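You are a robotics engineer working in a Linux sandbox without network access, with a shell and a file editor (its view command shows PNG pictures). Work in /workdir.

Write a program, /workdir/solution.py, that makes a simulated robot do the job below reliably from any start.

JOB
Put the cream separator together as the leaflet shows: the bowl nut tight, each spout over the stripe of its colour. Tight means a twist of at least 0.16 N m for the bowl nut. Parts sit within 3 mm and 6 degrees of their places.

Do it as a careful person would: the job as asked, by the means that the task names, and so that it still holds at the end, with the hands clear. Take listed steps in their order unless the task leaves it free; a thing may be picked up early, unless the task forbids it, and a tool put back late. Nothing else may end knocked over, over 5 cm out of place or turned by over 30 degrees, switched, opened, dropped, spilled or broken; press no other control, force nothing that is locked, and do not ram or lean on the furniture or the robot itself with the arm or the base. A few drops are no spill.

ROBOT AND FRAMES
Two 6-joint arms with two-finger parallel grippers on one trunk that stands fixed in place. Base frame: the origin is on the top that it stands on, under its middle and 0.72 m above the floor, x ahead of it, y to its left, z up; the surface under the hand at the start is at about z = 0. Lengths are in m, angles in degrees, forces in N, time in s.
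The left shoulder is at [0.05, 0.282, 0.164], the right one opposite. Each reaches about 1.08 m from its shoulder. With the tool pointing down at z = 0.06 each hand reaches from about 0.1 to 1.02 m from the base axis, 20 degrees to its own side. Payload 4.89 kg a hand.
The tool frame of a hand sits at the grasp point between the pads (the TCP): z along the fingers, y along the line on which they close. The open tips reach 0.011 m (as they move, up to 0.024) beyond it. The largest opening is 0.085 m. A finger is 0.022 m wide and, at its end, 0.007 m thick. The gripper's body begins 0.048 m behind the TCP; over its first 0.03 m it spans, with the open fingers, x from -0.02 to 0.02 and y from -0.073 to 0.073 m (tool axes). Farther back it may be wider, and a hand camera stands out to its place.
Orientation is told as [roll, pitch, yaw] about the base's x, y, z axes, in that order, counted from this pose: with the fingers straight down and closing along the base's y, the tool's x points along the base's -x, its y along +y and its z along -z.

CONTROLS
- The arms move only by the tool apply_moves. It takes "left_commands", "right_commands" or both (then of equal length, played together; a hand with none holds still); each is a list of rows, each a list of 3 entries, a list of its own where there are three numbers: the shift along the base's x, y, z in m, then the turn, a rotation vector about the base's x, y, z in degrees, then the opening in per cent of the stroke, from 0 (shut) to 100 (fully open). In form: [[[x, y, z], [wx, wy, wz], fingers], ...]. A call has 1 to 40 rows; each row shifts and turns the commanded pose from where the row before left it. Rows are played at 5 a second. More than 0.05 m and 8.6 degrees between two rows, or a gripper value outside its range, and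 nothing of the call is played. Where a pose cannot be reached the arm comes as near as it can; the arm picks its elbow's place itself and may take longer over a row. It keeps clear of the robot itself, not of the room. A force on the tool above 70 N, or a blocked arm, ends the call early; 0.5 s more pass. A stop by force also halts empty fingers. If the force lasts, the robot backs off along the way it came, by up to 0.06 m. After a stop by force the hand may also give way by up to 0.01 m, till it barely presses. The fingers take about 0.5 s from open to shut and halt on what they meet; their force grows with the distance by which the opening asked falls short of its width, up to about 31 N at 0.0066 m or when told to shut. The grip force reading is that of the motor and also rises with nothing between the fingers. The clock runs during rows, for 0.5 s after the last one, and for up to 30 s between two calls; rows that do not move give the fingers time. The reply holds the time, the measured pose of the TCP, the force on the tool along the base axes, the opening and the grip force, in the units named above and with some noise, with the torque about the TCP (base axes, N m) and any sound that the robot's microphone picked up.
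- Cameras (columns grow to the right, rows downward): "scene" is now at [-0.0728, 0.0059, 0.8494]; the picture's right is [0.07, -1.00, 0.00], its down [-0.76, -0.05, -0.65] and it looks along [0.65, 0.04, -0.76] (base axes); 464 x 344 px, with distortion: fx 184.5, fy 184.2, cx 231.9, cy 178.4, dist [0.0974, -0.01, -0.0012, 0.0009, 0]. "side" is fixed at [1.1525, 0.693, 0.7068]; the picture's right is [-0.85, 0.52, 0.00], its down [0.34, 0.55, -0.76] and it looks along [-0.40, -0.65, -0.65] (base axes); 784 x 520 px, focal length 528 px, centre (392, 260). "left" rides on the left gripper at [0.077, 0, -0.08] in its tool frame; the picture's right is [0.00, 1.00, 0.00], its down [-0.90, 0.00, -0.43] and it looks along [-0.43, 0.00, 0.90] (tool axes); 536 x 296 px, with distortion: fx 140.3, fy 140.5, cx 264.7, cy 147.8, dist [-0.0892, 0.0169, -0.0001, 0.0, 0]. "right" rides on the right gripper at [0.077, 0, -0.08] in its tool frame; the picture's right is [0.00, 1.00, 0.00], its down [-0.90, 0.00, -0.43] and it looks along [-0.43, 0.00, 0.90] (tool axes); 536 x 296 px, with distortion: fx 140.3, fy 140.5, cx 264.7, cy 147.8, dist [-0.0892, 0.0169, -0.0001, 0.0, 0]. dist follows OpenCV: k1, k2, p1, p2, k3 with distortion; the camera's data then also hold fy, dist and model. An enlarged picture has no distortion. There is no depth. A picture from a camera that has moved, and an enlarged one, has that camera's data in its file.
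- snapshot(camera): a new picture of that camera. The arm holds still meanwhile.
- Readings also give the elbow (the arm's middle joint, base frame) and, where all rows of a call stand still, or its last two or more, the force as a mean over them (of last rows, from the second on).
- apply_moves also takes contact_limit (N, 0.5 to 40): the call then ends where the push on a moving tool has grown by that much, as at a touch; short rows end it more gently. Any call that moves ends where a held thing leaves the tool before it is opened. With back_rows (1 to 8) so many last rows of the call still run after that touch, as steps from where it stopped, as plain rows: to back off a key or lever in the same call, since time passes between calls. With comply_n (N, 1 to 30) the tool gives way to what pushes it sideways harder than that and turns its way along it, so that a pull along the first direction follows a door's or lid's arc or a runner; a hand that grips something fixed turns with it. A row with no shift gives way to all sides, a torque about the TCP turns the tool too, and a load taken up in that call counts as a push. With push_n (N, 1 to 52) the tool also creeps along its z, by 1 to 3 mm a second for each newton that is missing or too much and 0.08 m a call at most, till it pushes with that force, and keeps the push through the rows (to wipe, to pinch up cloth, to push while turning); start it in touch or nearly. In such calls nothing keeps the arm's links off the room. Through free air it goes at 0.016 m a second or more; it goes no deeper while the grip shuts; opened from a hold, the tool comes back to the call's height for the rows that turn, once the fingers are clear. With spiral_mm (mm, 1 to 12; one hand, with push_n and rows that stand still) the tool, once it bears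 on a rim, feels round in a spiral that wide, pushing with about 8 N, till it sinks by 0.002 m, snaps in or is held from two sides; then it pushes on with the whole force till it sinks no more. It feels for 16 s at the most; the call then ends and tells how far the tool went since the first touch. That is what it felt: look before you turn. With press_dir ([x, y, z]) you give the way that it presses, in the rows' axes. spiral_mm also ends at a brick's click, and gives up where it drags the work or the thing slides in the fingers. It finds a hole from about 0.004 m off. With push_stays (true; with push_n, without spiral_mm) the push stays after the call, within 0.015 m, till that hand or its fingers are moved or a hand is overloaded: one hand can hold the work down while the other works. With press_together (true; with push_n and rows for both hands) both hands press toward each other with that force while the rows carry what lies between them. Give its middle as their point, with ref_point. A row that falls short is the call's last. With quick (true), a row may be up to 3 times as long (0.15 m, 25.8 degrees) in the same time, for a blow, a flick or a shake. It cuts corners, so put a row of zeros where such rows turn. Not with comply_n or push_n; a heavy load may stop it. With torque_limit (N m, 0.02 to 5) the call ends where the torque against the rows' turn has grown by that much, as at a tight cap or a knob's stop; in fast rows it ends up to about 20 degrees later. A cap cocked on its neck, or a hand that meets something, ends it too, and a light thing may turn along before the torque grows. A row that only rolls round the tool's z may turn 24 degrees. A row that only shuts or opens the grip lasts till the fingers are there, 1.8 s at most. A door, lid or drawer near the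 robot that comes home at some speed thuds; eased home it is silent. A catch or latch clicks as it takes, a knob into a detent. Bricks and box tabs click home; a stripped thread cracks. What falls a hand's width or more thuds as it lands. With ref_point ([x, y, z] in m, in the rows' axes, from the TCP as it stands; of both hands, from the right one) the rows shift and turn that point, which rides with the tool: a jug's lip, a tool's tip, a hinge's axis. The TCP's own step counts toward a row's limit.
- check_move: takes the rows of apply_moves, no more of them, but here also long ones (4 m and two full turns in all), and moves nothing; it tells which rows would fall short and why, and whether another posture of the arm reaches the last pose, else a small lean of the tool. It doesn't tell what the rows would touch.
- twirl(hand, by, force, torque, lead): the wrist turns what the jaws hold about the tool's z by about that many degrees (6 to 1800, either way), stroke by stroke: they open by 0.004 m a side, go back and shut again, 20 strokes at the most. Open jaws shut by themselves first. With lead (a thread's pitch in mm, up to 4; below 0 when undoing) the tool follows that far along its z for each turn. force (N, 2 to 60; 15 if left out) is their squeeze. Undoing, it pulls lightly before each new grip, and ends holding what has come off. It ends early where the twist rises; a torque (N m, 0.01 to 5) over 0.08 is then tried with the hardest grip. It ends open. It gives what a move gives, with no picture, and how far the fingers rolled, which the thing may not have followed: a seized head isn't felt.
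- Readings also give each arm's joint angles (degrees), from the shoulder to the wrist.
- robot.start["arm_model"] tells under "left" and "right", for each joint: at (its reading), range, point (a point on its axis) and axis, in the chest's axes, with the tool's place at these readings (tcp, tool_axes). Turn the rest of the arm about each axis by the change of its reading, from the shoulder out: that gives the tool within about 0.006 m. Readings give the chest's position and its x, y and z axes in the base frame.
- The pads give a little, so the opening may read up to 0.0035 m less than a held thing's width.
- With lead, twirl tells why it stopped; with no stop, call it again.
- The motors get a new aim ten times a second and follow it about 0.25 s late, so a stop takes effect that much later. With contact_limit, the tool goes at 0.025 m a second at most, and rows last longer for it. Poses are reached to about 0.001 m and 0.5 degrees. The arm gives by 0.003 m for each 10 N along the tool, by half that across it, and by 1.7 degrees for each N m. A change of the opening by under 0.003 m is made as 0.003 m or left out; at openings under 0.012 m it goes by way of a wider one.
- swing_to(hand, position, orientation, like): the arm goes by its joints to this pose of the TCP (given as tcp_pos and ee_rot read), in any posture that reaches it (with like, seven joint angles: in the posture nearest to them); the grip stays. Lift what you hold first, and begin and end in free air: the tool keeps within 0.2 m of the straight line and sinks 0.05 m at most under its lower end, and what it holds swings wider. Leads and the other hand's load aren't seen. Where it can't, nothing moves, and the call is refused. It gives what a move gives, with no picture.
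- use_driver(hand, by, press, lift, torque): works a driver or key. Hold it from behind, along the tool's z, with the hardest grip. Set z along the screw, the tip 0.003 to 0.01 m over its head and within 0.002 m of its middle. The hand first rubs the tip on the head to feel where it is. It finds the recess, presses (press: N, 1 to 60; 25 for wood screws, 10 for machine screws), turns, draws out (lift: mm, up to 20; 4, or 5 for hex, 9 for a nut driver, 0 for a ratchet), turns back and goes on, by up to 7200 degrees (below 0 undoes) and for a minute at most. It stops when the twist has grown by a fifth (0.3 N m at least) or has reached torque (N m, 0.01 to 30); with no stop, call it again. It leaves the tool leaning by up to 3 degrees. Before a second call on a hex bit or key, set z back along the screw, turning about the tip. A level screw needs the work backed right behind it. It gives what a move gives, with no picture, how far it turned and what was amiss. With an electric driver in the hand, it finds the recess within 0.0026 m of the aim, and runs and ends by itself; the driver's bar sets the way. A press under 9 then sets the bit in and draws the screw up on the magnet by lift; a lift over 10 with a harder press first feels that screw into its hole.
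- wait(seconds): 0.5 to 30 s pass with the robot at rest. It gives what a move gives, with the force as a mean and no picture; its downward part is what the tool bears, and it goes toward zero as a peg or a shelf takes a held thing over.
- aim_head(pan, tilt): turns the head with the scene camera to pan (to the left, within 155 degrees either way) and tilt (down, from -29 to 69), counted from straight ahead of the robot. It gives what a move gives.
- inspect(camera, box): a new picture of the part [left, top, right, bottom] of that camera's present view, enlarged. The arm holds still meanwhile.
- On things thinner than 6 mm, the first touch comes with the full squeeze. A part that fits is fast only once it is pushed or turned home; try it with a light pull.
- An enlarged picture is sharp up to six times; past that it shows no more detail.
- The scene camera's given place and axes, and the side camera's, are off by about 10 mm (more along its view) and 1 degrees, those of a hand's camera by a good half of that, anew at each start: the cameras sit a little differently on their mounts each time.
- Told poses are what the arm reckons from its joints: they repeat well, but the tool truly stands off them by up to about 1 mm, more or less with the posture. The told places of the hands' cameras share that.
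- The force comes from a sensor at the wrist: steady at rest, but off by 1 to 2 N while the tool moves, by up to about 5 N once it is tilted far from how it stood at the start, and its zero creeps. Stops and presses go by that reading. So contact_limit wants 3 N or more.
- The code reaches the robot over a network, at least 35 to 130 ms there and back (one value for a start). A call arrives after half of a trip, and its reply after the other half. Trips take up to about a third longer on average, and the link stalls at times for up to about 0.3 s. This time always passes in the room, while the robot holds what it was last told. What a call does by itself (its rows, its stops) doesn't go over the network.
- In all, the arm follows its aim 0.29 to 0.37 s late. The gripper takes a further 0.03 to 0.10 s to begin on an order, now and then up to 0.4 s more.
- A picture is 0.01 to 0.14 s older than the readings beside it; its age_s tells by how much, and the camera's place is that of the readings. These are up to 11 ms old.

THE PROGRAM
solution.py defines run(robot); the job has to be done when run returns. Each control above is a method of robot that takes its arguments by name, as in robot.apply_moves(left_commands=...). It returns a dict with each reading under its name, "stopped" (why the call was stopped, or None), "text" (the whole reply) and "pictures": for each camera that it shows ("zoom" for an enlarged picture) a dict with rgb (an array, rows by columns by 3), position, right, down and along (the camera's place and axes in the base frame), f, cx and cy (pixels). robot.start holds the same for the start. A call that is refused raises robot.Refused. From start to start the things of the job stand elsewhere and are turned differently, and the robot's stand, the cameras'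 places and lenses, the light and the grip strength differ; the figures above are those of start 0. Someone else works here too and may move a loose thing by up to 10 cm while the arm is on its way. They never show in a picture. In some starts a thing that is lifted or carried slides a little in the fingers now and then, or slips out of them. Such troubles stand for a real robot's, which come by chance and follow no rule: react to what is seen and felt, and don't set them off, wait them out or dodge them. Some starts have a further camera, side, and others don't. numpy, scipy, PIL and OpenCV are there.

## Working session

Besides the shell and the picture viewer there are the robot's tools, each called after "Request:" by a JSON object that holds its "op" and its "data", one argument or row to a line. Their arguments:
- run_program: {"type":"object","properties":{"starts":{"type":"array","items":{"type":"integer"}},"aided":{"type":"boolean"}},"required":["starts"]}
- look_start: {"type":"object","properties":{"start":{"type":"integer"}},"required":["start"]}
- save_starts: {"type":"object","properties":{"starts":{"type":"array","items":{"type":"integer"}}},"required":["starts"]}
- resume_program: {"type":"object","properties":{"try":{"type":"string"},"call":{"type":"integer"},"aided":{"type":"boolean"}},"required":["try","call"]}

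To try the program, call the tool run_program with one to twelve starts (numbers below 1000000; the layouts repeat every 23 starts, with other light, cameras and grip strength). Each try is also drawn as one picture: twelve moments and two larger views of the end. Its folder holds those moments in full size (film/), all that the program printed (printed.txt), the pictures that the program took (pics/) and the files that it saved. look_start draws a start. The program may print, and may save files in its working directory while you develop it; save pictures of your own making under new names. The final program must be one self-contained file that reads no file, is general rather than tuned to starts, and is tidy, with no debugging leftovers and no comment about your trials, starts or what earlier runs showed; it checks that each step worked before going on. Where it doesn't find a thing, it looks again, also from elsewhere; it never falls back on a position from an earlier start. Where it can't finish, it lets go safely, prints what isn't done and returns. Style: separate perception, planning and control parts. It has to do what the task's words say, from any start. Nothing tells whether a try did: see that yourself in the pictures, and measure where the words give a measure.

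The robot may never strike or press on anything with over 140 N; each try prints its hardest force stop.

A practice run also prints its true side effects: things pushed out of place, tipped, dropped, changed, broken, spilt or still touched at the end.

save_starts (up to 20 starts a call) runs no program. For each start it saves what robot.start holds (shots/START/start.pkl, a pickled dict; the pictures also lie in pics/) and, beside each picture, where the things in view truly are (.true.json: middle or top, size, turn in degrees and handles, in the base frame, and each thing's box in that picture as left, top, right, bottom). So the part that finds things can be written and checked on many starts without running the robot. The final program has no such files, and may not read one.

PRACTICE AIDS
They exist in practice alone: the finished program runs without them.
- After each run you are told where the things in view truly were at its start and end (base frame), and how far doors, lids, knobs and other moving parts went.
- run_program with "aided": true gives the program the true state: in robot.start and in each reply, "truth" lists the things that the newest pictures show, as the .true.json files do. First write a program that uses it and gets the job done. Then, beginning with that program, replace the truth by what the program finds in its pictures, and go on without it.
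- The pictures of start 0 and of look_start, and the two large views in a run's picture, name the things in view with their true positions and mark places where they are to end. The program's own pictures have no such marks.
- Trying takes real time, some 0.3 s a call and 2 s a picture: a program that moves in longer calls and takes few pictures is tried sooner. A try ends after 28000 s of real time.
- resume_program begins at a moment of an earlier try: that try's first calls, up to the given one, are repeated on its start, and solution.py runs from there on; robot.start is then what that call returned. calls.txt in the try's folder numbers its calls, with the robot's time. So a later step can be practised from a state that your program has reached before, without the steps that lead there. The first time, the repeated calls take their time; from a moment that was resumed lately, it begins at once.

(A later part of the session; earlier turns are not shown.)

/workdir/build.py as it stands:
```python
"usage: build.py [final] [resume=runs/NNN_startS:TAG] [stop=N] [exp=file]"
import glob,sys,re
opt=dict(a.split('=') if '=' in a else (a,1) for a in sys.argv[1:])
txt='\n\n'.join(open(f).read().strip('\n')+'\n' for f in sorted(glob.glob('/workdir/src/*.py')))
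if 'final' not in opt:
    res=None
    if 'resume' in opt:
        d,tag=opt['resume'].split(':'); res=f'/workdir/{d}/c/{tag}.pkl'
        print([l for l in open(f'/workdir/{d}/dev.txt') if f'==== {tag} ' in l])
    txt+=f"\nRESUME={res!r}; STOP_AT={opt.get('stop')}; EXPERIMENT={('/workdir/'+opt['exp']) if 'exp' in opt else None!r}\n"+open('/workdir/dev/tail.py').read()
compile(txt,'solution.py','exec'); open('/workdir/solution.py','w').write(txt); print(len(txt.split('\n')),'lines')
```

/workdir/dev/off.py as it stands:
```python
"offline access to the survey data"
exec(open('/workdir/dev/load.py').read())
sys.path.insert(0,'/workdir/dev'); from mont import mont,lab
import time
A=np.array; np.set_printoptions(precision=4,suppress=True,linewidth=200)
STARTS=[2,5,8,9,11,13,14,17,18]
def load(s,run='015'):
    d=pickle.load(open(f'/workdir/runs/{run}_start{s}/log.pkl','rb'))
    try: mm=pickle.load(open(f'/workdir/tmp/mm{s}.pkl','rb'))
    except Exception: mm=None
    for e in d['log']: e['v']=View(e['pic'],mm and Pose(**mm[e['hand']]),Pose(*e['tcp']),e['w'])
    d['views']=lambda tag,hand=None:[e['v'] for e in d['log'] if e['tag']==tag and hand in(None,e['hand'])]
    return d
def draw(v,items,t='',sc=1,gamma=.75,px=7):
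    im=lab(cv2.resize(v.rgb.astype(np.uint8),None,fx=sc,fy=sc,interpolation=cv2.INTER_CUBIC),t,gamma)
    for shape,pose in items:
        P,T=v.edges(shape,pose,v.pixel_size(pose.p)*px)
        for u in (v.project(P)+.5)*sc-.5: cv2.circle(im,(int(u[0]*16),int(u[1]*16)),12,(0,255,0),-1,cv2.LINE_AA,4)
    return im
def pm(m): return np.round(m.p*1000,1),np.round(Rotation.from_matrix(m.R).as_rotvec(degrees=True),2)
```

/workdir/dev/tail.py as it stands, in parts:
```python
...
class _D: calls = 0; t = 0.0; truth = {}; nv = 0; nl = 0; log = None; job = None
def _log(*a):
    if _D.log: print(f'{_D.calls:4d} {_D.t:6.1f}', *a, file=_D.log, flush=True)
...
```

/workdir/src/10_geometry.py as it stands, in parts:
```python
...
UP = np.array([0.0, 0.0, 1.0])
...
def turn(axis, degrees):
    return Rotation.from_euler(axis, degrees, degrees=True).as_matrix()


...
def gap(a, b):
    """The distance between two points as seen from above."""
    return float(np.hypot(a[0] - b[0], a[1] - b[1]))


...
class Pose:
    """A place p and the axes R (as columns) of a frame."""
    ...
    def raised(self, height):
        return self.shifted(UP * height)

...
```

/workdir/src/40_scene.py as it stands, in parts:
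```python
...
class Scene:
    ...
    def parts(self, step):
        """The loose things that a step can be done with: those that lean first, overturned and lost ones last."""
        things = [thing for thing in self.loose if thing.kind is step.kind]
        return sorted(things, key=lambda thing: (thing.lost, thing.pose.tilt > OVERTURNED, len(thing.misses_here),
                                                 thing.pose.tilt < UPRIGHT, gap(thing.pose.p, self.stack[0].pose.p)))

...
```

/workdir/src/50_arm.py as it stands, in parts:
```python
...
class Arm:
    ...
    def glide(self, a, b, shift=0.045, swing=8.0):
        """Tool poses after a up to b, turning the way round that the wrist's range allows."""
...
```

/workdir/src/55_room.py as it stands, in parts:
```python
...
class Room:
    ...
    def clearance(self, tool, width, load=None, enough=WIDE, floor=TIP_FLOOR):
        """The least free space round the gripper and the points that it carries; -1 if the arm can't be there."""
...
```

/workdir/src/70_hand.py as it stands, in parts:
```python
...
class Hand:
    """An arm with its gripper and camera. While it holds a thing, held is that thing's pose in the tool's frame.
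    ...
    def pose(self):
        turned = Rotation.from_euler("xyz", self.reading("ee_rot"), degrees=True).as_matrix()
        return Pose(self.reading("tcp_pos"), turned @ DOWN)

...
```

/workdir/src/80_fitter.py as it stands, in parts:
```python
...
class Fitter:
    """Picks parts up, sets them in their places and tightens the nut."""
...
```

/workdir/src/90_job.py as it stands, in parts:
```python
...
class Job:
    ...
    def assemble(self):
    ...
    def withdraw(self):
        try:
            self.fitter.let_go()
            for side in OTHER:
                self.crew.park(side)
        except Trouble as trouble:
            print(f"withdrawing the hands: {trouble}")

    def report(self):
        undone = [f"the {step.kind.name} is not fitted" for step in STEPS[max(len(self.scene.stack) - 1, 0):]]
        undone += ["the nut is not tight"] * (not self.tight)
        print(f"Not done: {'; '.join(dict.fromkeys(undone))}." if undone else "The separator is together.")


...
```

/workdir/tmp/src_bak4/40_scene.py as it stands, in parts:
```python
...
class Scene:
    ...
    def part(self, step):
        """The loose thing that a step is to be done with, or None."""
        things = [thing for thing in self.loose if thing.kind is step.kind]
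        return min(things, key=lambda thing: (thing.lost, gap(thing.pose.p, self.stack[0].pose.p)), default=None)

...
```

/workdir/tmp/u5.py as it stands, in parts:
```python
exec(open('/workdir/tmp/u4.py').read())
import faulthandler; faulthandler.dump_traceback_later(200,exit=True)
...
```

View /workdir/shots/12/pics/000_side.png

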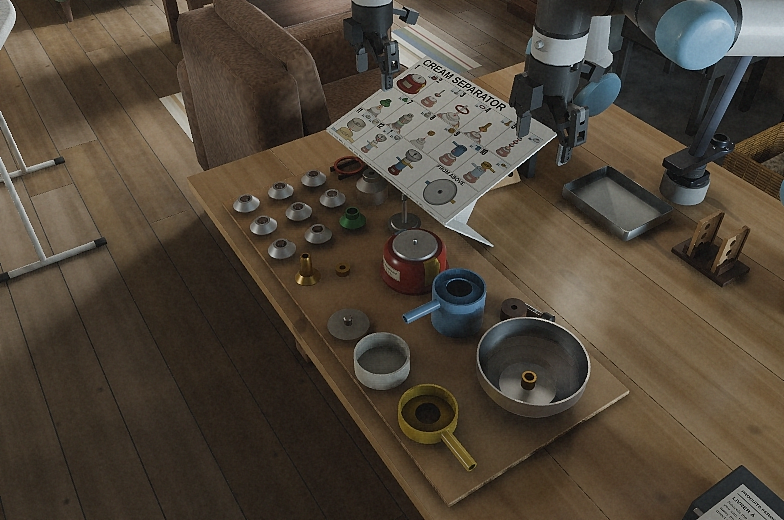

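View /workdir/runs/023_start35/film.png

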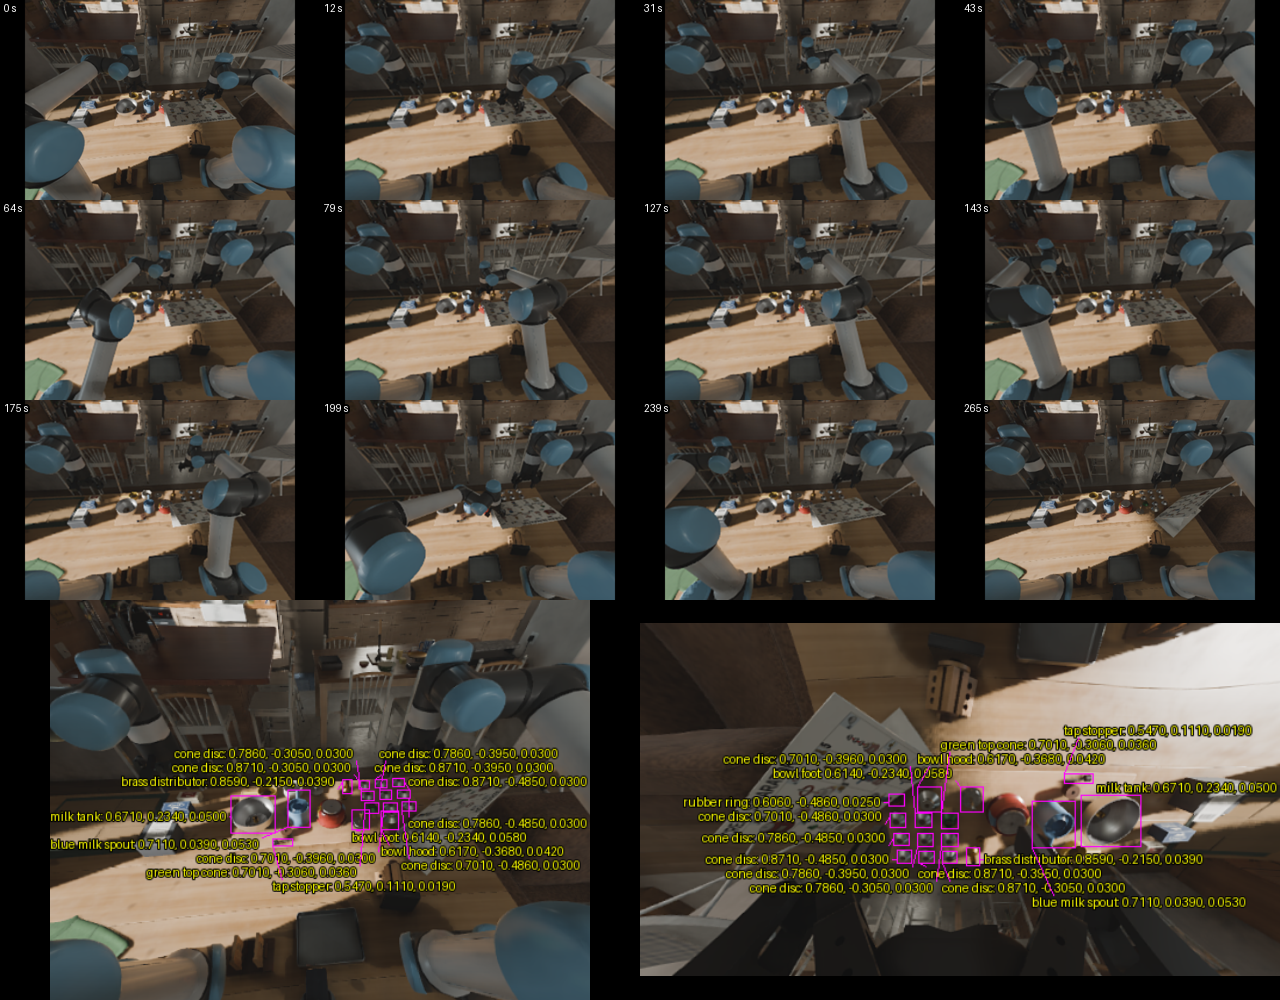

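```bash
cd /workdir && cat tmp/u4.py; cat tmp/u1.py | head -50; ls tmp/fresh; cat dev/sum.py dev/stat.py; cat tmp/sub.py
```

```text
exec(open('/workdir/tmp/u1.py').read())
import os
def fresh(r):
    p=f'/workdir/tmp/fresh/{r}.pkl'; os.makedirs('/workdir/tmp/fresh',exist_ok=True)
    sc,pl,vs=views_of(r)
    if os.path.exists(p): vars(sc).update(_U(open(p,'rb')).load()); return sc,pl
    sc.loose=[t for t in sc.loose if t.kind is not stopper]; upgrade(sc,vs)
    sc.add_loose(vs,[stopper],Block(sc.board.p + PLANK.low - [0.09, 0, 0], sc.board.p + PLANK.high))
    sc.furniture[DASHER_BLADES]=Pose(sc.stack[0].pose.p*[1,1,0]+[-.515,-.17,0])
    _dump(vars(sc),p); return sc,pl
def play(sc,pl,upto=99,quiet=('disc',)):
    out=[]; tight=False
    while len(sc.stack)<=min(len(STEPS),upto):
        st=STEPS[len(sc.stack)-1]; t=time.time(); txt=''
        for later in STEPS[STEPS.index(st)+1:] if tight else ():
            x=sc.part(later)
            d=pl.fitting(x,later); risk=d.risk if d else np.inf
            if risk>CHANCY:
                w=pl.relay(x,later,risk-EASY); txt+=f'[EARLY r{risk:.1f} {x.kind.name} {desc(w)}] '
                if w: x.pose=squared(x.kind,w.goal)
        th=sc.part(st); p=pl.fitting(th,st)
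        if not p:
            w=pl.relay(th,st); mv=(th,w) if w else pl.clearing(th,st)
            if mv: txt+=f'[MOVE {mv[0].kind.name} {desc(mv[1])} to {np.round(mv[1].goal.p-sc.stack[0].pose.p,2)}] '; mv[0].pose=squared(mv[0].kind,mv[1].goal); p=pl.fitting(th,st)
        if txt or not p or st.kind.name.split()[-1] not in quiet: out.append(f'{st.kind.name.split()[-1]} {txt}{desc(p)} r{p.risk if p else 99:.1f} {time.time()-t:.0f}s')
        sc.loose.remove(th); th.pose=sc.seat(st); sc.stack.append(th)
        if st.screw:
            t=time.time(); b=pl.tightening(th,sc.stack[-2]); out.append(f'TIGHT {b and (b[0],np.round(tool_angles(b[1].tool.R)))} {time.time()-t:.0f}s'); th.pose=th.pose.raised(-NUT_RUN); tight=True
    return out
if sys.argv[0].endswith('u4.py'):
  for r in R20[int(sys.argv[1])::int(sys.argv[2])]:
    sc,pl=fresh(r); print(r,np.round(sc.stack[0].pose.p[:2],2),' | '.join(play(sc,pl,quiet=('disc','foot','distributor','cone','nut','chamber','spout','tank'))),flush=True)
exec(open('/workdir/dev/rep.py').read())
def views_of(run):
    sc,pl,ck=CK(run,0); out=[]
    for n in range(3,19):
        pic,tool,w=pickle.load(open(f'{rdir(run)}/v/{n}.pkl','rb'))
        if abs(tool_angles(tool.R)[0])<3 and tool.p[2]>.29:
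            side='left' if tool.p[1]>0 else 'right'; v=View(pic,ck['hands'][side][0],tool,w); v.n=n; out.append(v)
    return sc,pl,out
R20=[f'020_start{s}' for s in (24,26,27,28,30,31,33,34,36,37,40,41)]
def upgrade(sc,vs):
    sc.furniture={k:v for k,v in sc.furniture.items() if k in (LEAFLET_ROOM,DASHER_BLADES)}; sc.mark_board(vs)
def desc(p):
    if not p: return 'NONE'
    a,b=tool_angles(p.pick.tool.R),tool_angles(p.place.tool.R); return f'{p.side[0]} y{a[0]:.0f}>{b[0]:.0f} p{a[1]:.0f}'+(f'>{b[1]:.0f}' if abs(a[1]-b[1])>2 else '')+f' c{p.pick.cost:.1f},{p.place.cost:.1f}'
def truth0(r):
    return pickle.load(open(f'{rdir(r)}/c/start.pkl','rb')).get('truth')
020_start24.pkl
020_start26.pkl
020_start27.pkl
020_start28.pkl
020_start30.pkl
020_start31.pkl
020_start33.pkl
020_start34.pkl
020_start36.pkl
020_start37.pkl
020_start40.pkl
020_start41.pkl
"per-step digest of dev.txt: sum.py RUN [steps regex]"
import sys,re,glob
for d in sorted(glob.glob(f'/workdir/runs/{sys.argv[1]}')):
    print('##',d.split('/')[-1]); L=open(d+'/dev.txt').read().split('\n'); idx=[i for i,l in enumerate(L) if '====' in l]+[len(L)]
    for a,b in zip(idx,idx[1:]):
        S=[l for l in L[a:b] if l]; name=S[0].split('====')[1].replace('fitting the ','').strip()
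        if len(sys.argv)>2 and not re.search(sys.argv[2],name): continue
        o=[f"{name[:14]:14s} {float(S[-1].split()[1])-float(S[0].split()[1]):3.0f}s"]
        f=[l for l in S if ' fitting ' in l and '====' not in l and '!!!!' not in l and 'NONE' not in l]
        if f: m=re.search(r'(left|right) \[(.*?)\]>\[(.*?)\].*drop (\S+)',f[-1]); o.append(f"{m[1][0]} {'/'.join(x.rstrip('.') for x in m[2].split()[:2])}>{m[3].split()[0].rstrip('.')}")
        for l in S:
            m=re.search(r'L(\d+) (find_held|take_seat|sight_stack) \S+ s(\S+) n(\d+) d(\S+) a(\S+) tilt(\S+)( yaw\S+)?( \| true(\S+) tilt (\S+))?',l)
            if m:
                if m[2]=='sight_stack': o.append(f"S{m[3][1:]}{m[5]}")
                elif m[2]=='find_held': o.append(f"H{m[3][1:]}{m[5]}a{m[6]}")
                else: o.append(f"=L{m[1]} {m[3][1:]}{m[5]}t{m[7]}{m[8] or ''}"+(f" T{m[10]}t{m[11]}" if m[9] else ''))
            elif '!!!!' in l: o.append('!'+l.split('!!!!')[1][:25])
            elif 'leant' in l: o.append('LEANT')
            elif 'twist' in l: o.append(l.split()[3])
            elif re.search(r'\dc .*STOP',l): o.append('^')
            elif ' relay ' in l: o.append('RELAY')
        print(' '.join(o))
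"statistics per kind over runs: stat.py GLOB"
import sys,re,glob,collections,numpy as np
S=collections.defaultdict(lambda:collections.defaultdict(list))
for d in sorted(glob.glob(f'/workdir/runs/{sys.argv[1]}')):
    L=open(d+'/dev.txt').read().split('\n'); idx=[i for i,l in enumerate(L) if '====' in l]+[len(L)]
    for a,b in zip(idx,idx[1:]):
        name=L[a].split('====')[1].replace('fitting the ','').strip().split(' ',1)[1]; st=0; s=S[name]
        for l in L[a:b]:
            m=re.search(r'L(\d+) (find_held|take_seat|sight_stack|confirm) \S+ s(\S+) n(\d+) d\((\S+)\) a(\S+) tilt(\S+)( yaw\S+)?( \| true\((\S+)\) tilt (\S+))?',l)
            if m and float(m[3])>.4:
                s[m[2]].append([float(x) for x in m[5].split(',')]+[float(m[3])])
                if m[9]: s[m[2]+'T'].append([float(x) for x in m[10].split(',')]+[0])
            st+=bool(re.search(r'\dc .*STOP',l))
        s['stops'].append(st)
for n,s in S.items():
    print(f'{n[:13]:13s} stops',dict(sorted(collections.Counter(s['stops']).items())),end=' ')
    for k in ('sight_stack','take_seat','find_heldT','take_seatT'):
        if s[k]: v=np.array(s[k]); print(f'{k[-5:]} z{np.median(v[:,2]):.1f} r{np.median(np.hypot(v[:,0],v[:,1])):.1f}/{np.hypot(v[:,0],v[:,1]).max():.1f}',end=' ')
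    print()
def sub(f,a,b,n=1):
    p=f'/workdir/src/{f}'; s=open(p).read(); assert s.count(a)>=1,(f,a); open(p,'w').write(s.replace(a,b) if n==0 else s.replace(a,b,n))
def cut(f,a,b,new):
    p=f'/workdir/src/{f}'; s=open(p).read(); i=s.index(a); j=s.index(b,i) if b else len(s); open(p,'w').write(s[:i]+new+s[j:])
```

```bash
cd /workdir && python3 build.py && cat dev/rep.py && python3 - <<'E'
s=open('/workdir/tmp/u4.py').read()
s=s.replace("x=sc.part(later)","x=sc.parts(later)[0]").replace("th=sc.part(st)","th=sc.parts(st)[0]")
open('/workdir/tmp/u4.py','w').write(s)
E
(timeout 560 python3 tmp/u4.py 0 2 > tmp/o0.txt 2>&1 & timeout 560 python3 tmp/u4.py 1 2 > tmp/o1.txt 2>&1; wait); cat tmp/o0.txt tmp/o1.txt
```

```text
2378 lines
"offline replay helpers: L(run,n) loads a logged locate call; show(run,[n...]) draws them to tmp/a.png"
exec(open('/workdir/dev/off.py').read())
RESUME=STOP_AT=EXPERIMENT=None
exec(open('/workdir/dev/tail.py').read())
def rdir(run): return glob.glob(f'/workdir/runs/{run}')[0]
def L(run,n): return _load(f'{rdir(run)}/l/{n}.pkl')
def CK(run,tag):
    ck=_load(f'{rdir(run)}/c/{tag}.pkl'); sc=Scene(); vars(sc).update(ck['scene']); st=pickle.load(open(f'{rdir(run)}/c/start.pkl','rb'))
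    return sc,Planner(sc,{h:Arm(st['arm_model'][h],A(st['chest position'])) for h in OTHER}),ck
def grid(ims,cols,out='/workdir/tmp/a.png'):
    ims=[cv2.resize(i,ims[0].shape[1::-1]) for i in ims]; ims+=[ims[0]*0]*(-len(ims)%cols)
    cv2.imwrite(out,np.vstack([np.hstack(ims[i:i+cols]) for i in range(0,len(ims),cols)]))
def show(items,cols=3,sc=1,last=False):
    ims=[]
    for run,n in items:
        r=L(run,n)
        if r[0]=='search': ims+=[draw(v,[r[3].solid],f'{n} search',sc) for v in r[1][:3]]; continue
        who,views,shape,poses,a,k,f=r
        for v in (views[-1:] if last else views):
            im=lab(cv2.resize(v.rgb.astype(np.uint8),None,fx=sc,fy=sc,interpolation=cv2.INTER_CUBIC),f'{n} {who} {_name(shape)} {f.support:.2f}',.75)
            P,T=v.edges(shape,f.pose,v.pixel_size(f.pose.p)*9,a[2] if len(a)>2 else ())
            for u in (v.project(P)+.5)*sc-.5: cv2.circle(im,(int(u[0]*16),int(u[1]*16)),12,(0,255,0),-1,cv2.LINE_AA,4)
            ims.append(im)
    grid(ims,cols)
if __name__=='__main__' and sys.argv[0].endswith('rep.py'): show([(sys.argv[1],int(n)) for n in sys.argv[2:]])
def blame(room,tool,near=.03):
    links,roll,spare=room.arm.posture(tool); o=[]
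    for k,l in enumerate(links):
        c,r=link_balls([l])
        for sh,p in room.solids:
            d=(sh.distance(p.into(c))-r).min()
            if d<near: o.append(f'{k}:{_name(sh)}:{d*1000:.0f}')
    e=links[0][1]-links[0][0]
    return f'bearing {room.arm.bearing(tool):.1f} elev {np.degrees(np.arctan2(e[2],e@level(room.arm.bearing(tool)))):.1f} spare {spare:.3f}',o
020_start24 [ 0.77 -0.21] ring r y-90>-90 p-48 c0.5,1.7 r0.5 2s | hood r y0>0 p-0 c0.0,0.0 r0.0 1s | TIGHT ('left', array([-30.,  75.,  -0.])) 1s | spout [EARLY rinf yellow spout l y48>-30 p30 c0.0,1.6] [EARLY rinf float r y-15>-30 p20 c0.0,1.9] [EARLY rinf stopper r y56>-90 p5>-5 c0.2,0.0] r y60>-30 p-10 c0.0,0.4 r0.0 38s | float r y0>0 p0 c0.0,0.0 r0.0 3s | stopper r y88>66 p-30>55 c0.0,0.0 r0.1 2s
020_start27 [ 0.72 -0.11] ring r y75>105 p-48 c0.8,1.7 r0.8 1s | hood r y0>0 p0 c0.0,0.0 r0.0 1s | TIGHT ('left', array([-42.,  75.,   0.])) 0s | float l y-45>-45 p28 c0.0,0.0 r0.0 2s | stopper r y141>75 p-30>55 c0.0,0.0 r0.1 1s
020_start30 [ 0.72 -0.06] ring [MOVE bowl hood r y0>0 p0 c0.0,0.0 to [-0.09 -0.12  0.  ]] r y90>90 p-48 c0.0,1.7 r0.1 10s | hood r y15>15 p-0 c0.0,0.0 r0.0 1s | TIGHT ('left', array([-42.,  75.,   0.])) 0s | spout [EARLY rinf stopper l y37>-90 p6 c0.9,0.0] r y75>-15 p-10 c0.0,0.4 r0.0 10s | float l y-45>-45 p20 c0.0,0.0 r0.0 2s | stopper r y-90>-45 p-40>45 c0.0,0.0 r0.0 1s
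020_start33 [ 0.72 -0.11] ring [MOVE bowl hood r y0>0 p0 c0.0,0.0 to [-0.09 -0.12 -0.  ]] r y90>105 p-48 c0.0,1.7 r0.1 9s | hood r y15>15 p-0 c0.0,0.0 r0.0 1s | TIGHT ('left', array([-48.,  75.,   0.])) 0s | float l y-45>-45 p28 c0.0,0.0 r0.0 2s | stopper l y-11>-15 p-22>55 c0.8,0.0 r0.8 1s
020_start36 [ 0.72 -0.01] ring r y-90>-75 p-48 c0.0,1.7 r0.0 2s | hood r y15>15 p0 c0.0,0.0 r0.0 1s | TIGHT ('left', array([-48.,  75.,   0.])) 0s | float l y-45>-45 p20 c0.0,0.0 r0.0 3s | stopper l y-60>-60 p45 c0.0,0.0 r0.0 1s
020_start40 [ 0.72 -0.16] ring r y75>90 p-48 c0.8,1.7 r0.9 1s | hood r y0>0 p-0 c0.0,0.0 r0.0 1s | TIGHT ('left', array([-24.,  75.,   0.])) 0s | spout [EARLY rinf stopper l y-53>0 p6>-5 c0.7,0.1] r y60>-30 p-20 c0.0,0.5 r0.0 13s | float l y-45>-45 p28 c0.0,0.0 r0.6 2s | stopper l y0>75 p30>-55 c0.0,0.0 r0.0 1s
020_start26 [ 0.72 -0.06] ring r y78>102 p-48 c0.4,1.7 r0.4 3s | hood r y15>15 p0 c0.0,0.0 r0.0 1s | TIGHT ('left', array([-30.,  75.,  -0.])) 0s | spout [EARLY rinf stopper l y-39>-90 p6 c0.0,0.0] r y75>-15 p-10 c0.0,0.4 r0.0 12s | float l y-45>-45 p20 c0.0,0.0 r0.0 2s | stopper r y-90>-45 p-40>45 c0.0,0.0 r0.0 1s
020_start28 [ 0.72 -0.06] ring r y75>105 p-48 c0.8,1.7 r0.8 1s | hood r y0>0 p0 c0.0,0.0 r0.0 1s | TIGHT ('left', array([-18.,  75.,  -0.])) 0s | float r y60>60 p28 c0.0,0.0 r0.0 2s | stopper l y40>30 p-30>45 c0.0,0.0 r0.0 1s
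020_start31 [ 0.72 -0.06] ring r y75>105 p-48 c0.8,1.7 r0.8 1s | hood r y0>0 p0 c0.0,0.0 r0.0 1s | TIGHT ('left', array([-24.,  75.,   0.])) 0s | spout [EARLY rinf stopper l y94>-90 p5 c1.2,0.0] r y75>-15 p-10 c0.0,0.4 r0.0 11s | float l y-45>-45 p20 c0.0,0.0 r0.0 2s | stopper r y-90>-45 p-40>45 c0.0,0.0 r0.0 1s
020_start34 [ 0.72 -0.11] ring [MOVE bowl hood r y0>0 p0 c0.0,0.0 to [-0.09 -0.12 -0.  ]] r y90>105 p-48 c0.0,1.7 r0.1 9s | hood r y15>15 p-0 c0.0,0.0 r0.0 1s | nut [MOVE bowl nut r y30>30 p12 c0.0,0.0 to [-0.09 -0.06 -0.  ]] r y30>30 p-0 c0.1,0.0 r0.1 2s | TIGHT ('left', array([-12.,  75.,  -0.])) 0s | float l y-45>-45 p28 c0.0,0.0 r0.0 2s | stopper l y-122>-90 p-29>55 c0.0,0.0 r0.0 1s
020_start37 [ 0.72 -0.11] ring r y75>105 p-48 c0.7,1.7 r0.8 1s | hood r y0>0 p0 c0.0,0.0 r0.0 1s | TIGHT ('right', array([60., 77.,  0.])) 0s | float l y-45>-45 p28 c0.0,0.0 r0.0 2s | stopper l y53>30 p-30>45 c0.0,0.0 r0.0 1s
020_start41 [ 0.77 -0.21] ring r y-90>-90 p-48 c0.4,1.7 r0.4 2s | hood r y0>0 p-0 c0.0,0.0 r0.0 1s | TIGHT ('left', array([-24.,  77.,   0.])) 1s | spout [EARLY rinf float r y45>60 p20 c0.0,0.0] [EARLY rinf stopper r y151>0 p-5 c0.6,0.4] r y61>-30 p-10 c0.0,0.4 r0.0 10s | float r y0>0 p-0 c0.0,0.0 r0.0 2s | stopper l y0>90 p30>-55 c0.1,0.0 r0.1 1s
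```

```bash
cd /workdir && cat > tmp/x_slip.py <<'E'
def experiment(job):
    import os
    seed = int(os.getcwd().split('start')[-1]); rng = np.random.default_rng(seed)
    pool = [distributor, top_cone, nut, foot, stopper, hood, ring, tin_float, cream_spout, distributor, top_cone, chamber]
    todo = {('disc', int(rng.integers(8))), (pool[seed % 12].name, 0)}
    count = {}; state = dict(arm=None)
    pick0 = Fitter.pick; send0 = Hand.send
    def pick(s, thing, way):
        name = 'disc' if thing.kind is disc else thing.kind.name
        k = count.get(name, 0); count[name] = k + 1
        state['arm'] = None
        if (name, k) in todo: state['arm'] = 'lift' if rng.random() < .5 else 'carry'; state['n'] = 0
        return pick0(s, thing, way)
    def send(h, poses, **lim):
        if not (h.thing and state['arm']) or lim: return send0(h, poses, **lim)
        lateral = gap(poses[0].p, poses[-1].p) > .03
        if state['arm'] == 'carry' and not lateral: return send0(h, poses, **lim)
        mode, state['arm'] = state['arm'], None
        k = max(1, int(len(poses) * (rng.uniform(.2, .65) if lateral else rng.uniform(.4, .95))))
        send0(h, poses[:k + 1]); at = h.pose; tilt = 0
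        if h.thing.kind in (distributor, top_cone, nut, foot, disc) and rng.random() < (.35 if h.thing.kind is disc else .8):
            room = job.crew.planner.room(h.side, h.thing)
            for sgn in rng.permutation([-1, 1]):
                to = Pose(at.p + UP * .02, at.R @ turn('y', sgn * rng.uniform(35, 55)))
                if all(room.clearance(p, h.width, h.load) > .004 for p in h.arm.glide(at, to)):
                    send0(h, [at, *h.arm.glide(at, to)]); tilt = 1; break
        thing, sq = h.thing, h.opening; h.thing = None
        h.opening = h.width + .012; send0(h, [h.pose] * 4); h.opening = sq
        r = send0(h, [h.pose, *h.arm.glide(h.pose, at.raised(.02 * tilt)), at.raised(.02 * tilt)]); h.thing = thing
        print('INJECT', thing.kind.name, mode, 'tilted' * tilt, f'h{thing.pose.p[2]:.2f} call {_D.calls}'); _log('!!!! INJECT', mode, tilt)
        return r
    Fitter.pick = pick; Hand.send = send
    try: job.assemble()
    except Trouble as trouble: print(f"Giving up: {trouble}")
    except Exception: traceback.print_exc(file=sys.stdout)
    job.withdraw(); job.report(); print(f'dev: {_D.calls} calls, {_D.t:.0f} s, cpu {time.process_time():.0f}')
E
python3 build.py exp=tmp/x_slip.py; python3 -c "
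for s in (48,69,70,71,72,73,74,76,77,78,79,80,82,83,84,85,86,87,88): print(s,s%23,s%12)"
```

```text
2378 lines
48 2 0
69 0 9
70 1 10
71 2 11
72 3 0
73 4 1
74 5 2
76 7 4
77 8 5
78 9 6
79 10 7
80 11 8
82 13 10
83 14 11
84 15 0
85 16 1
86 17 2
87 18 3
88 19 4
```

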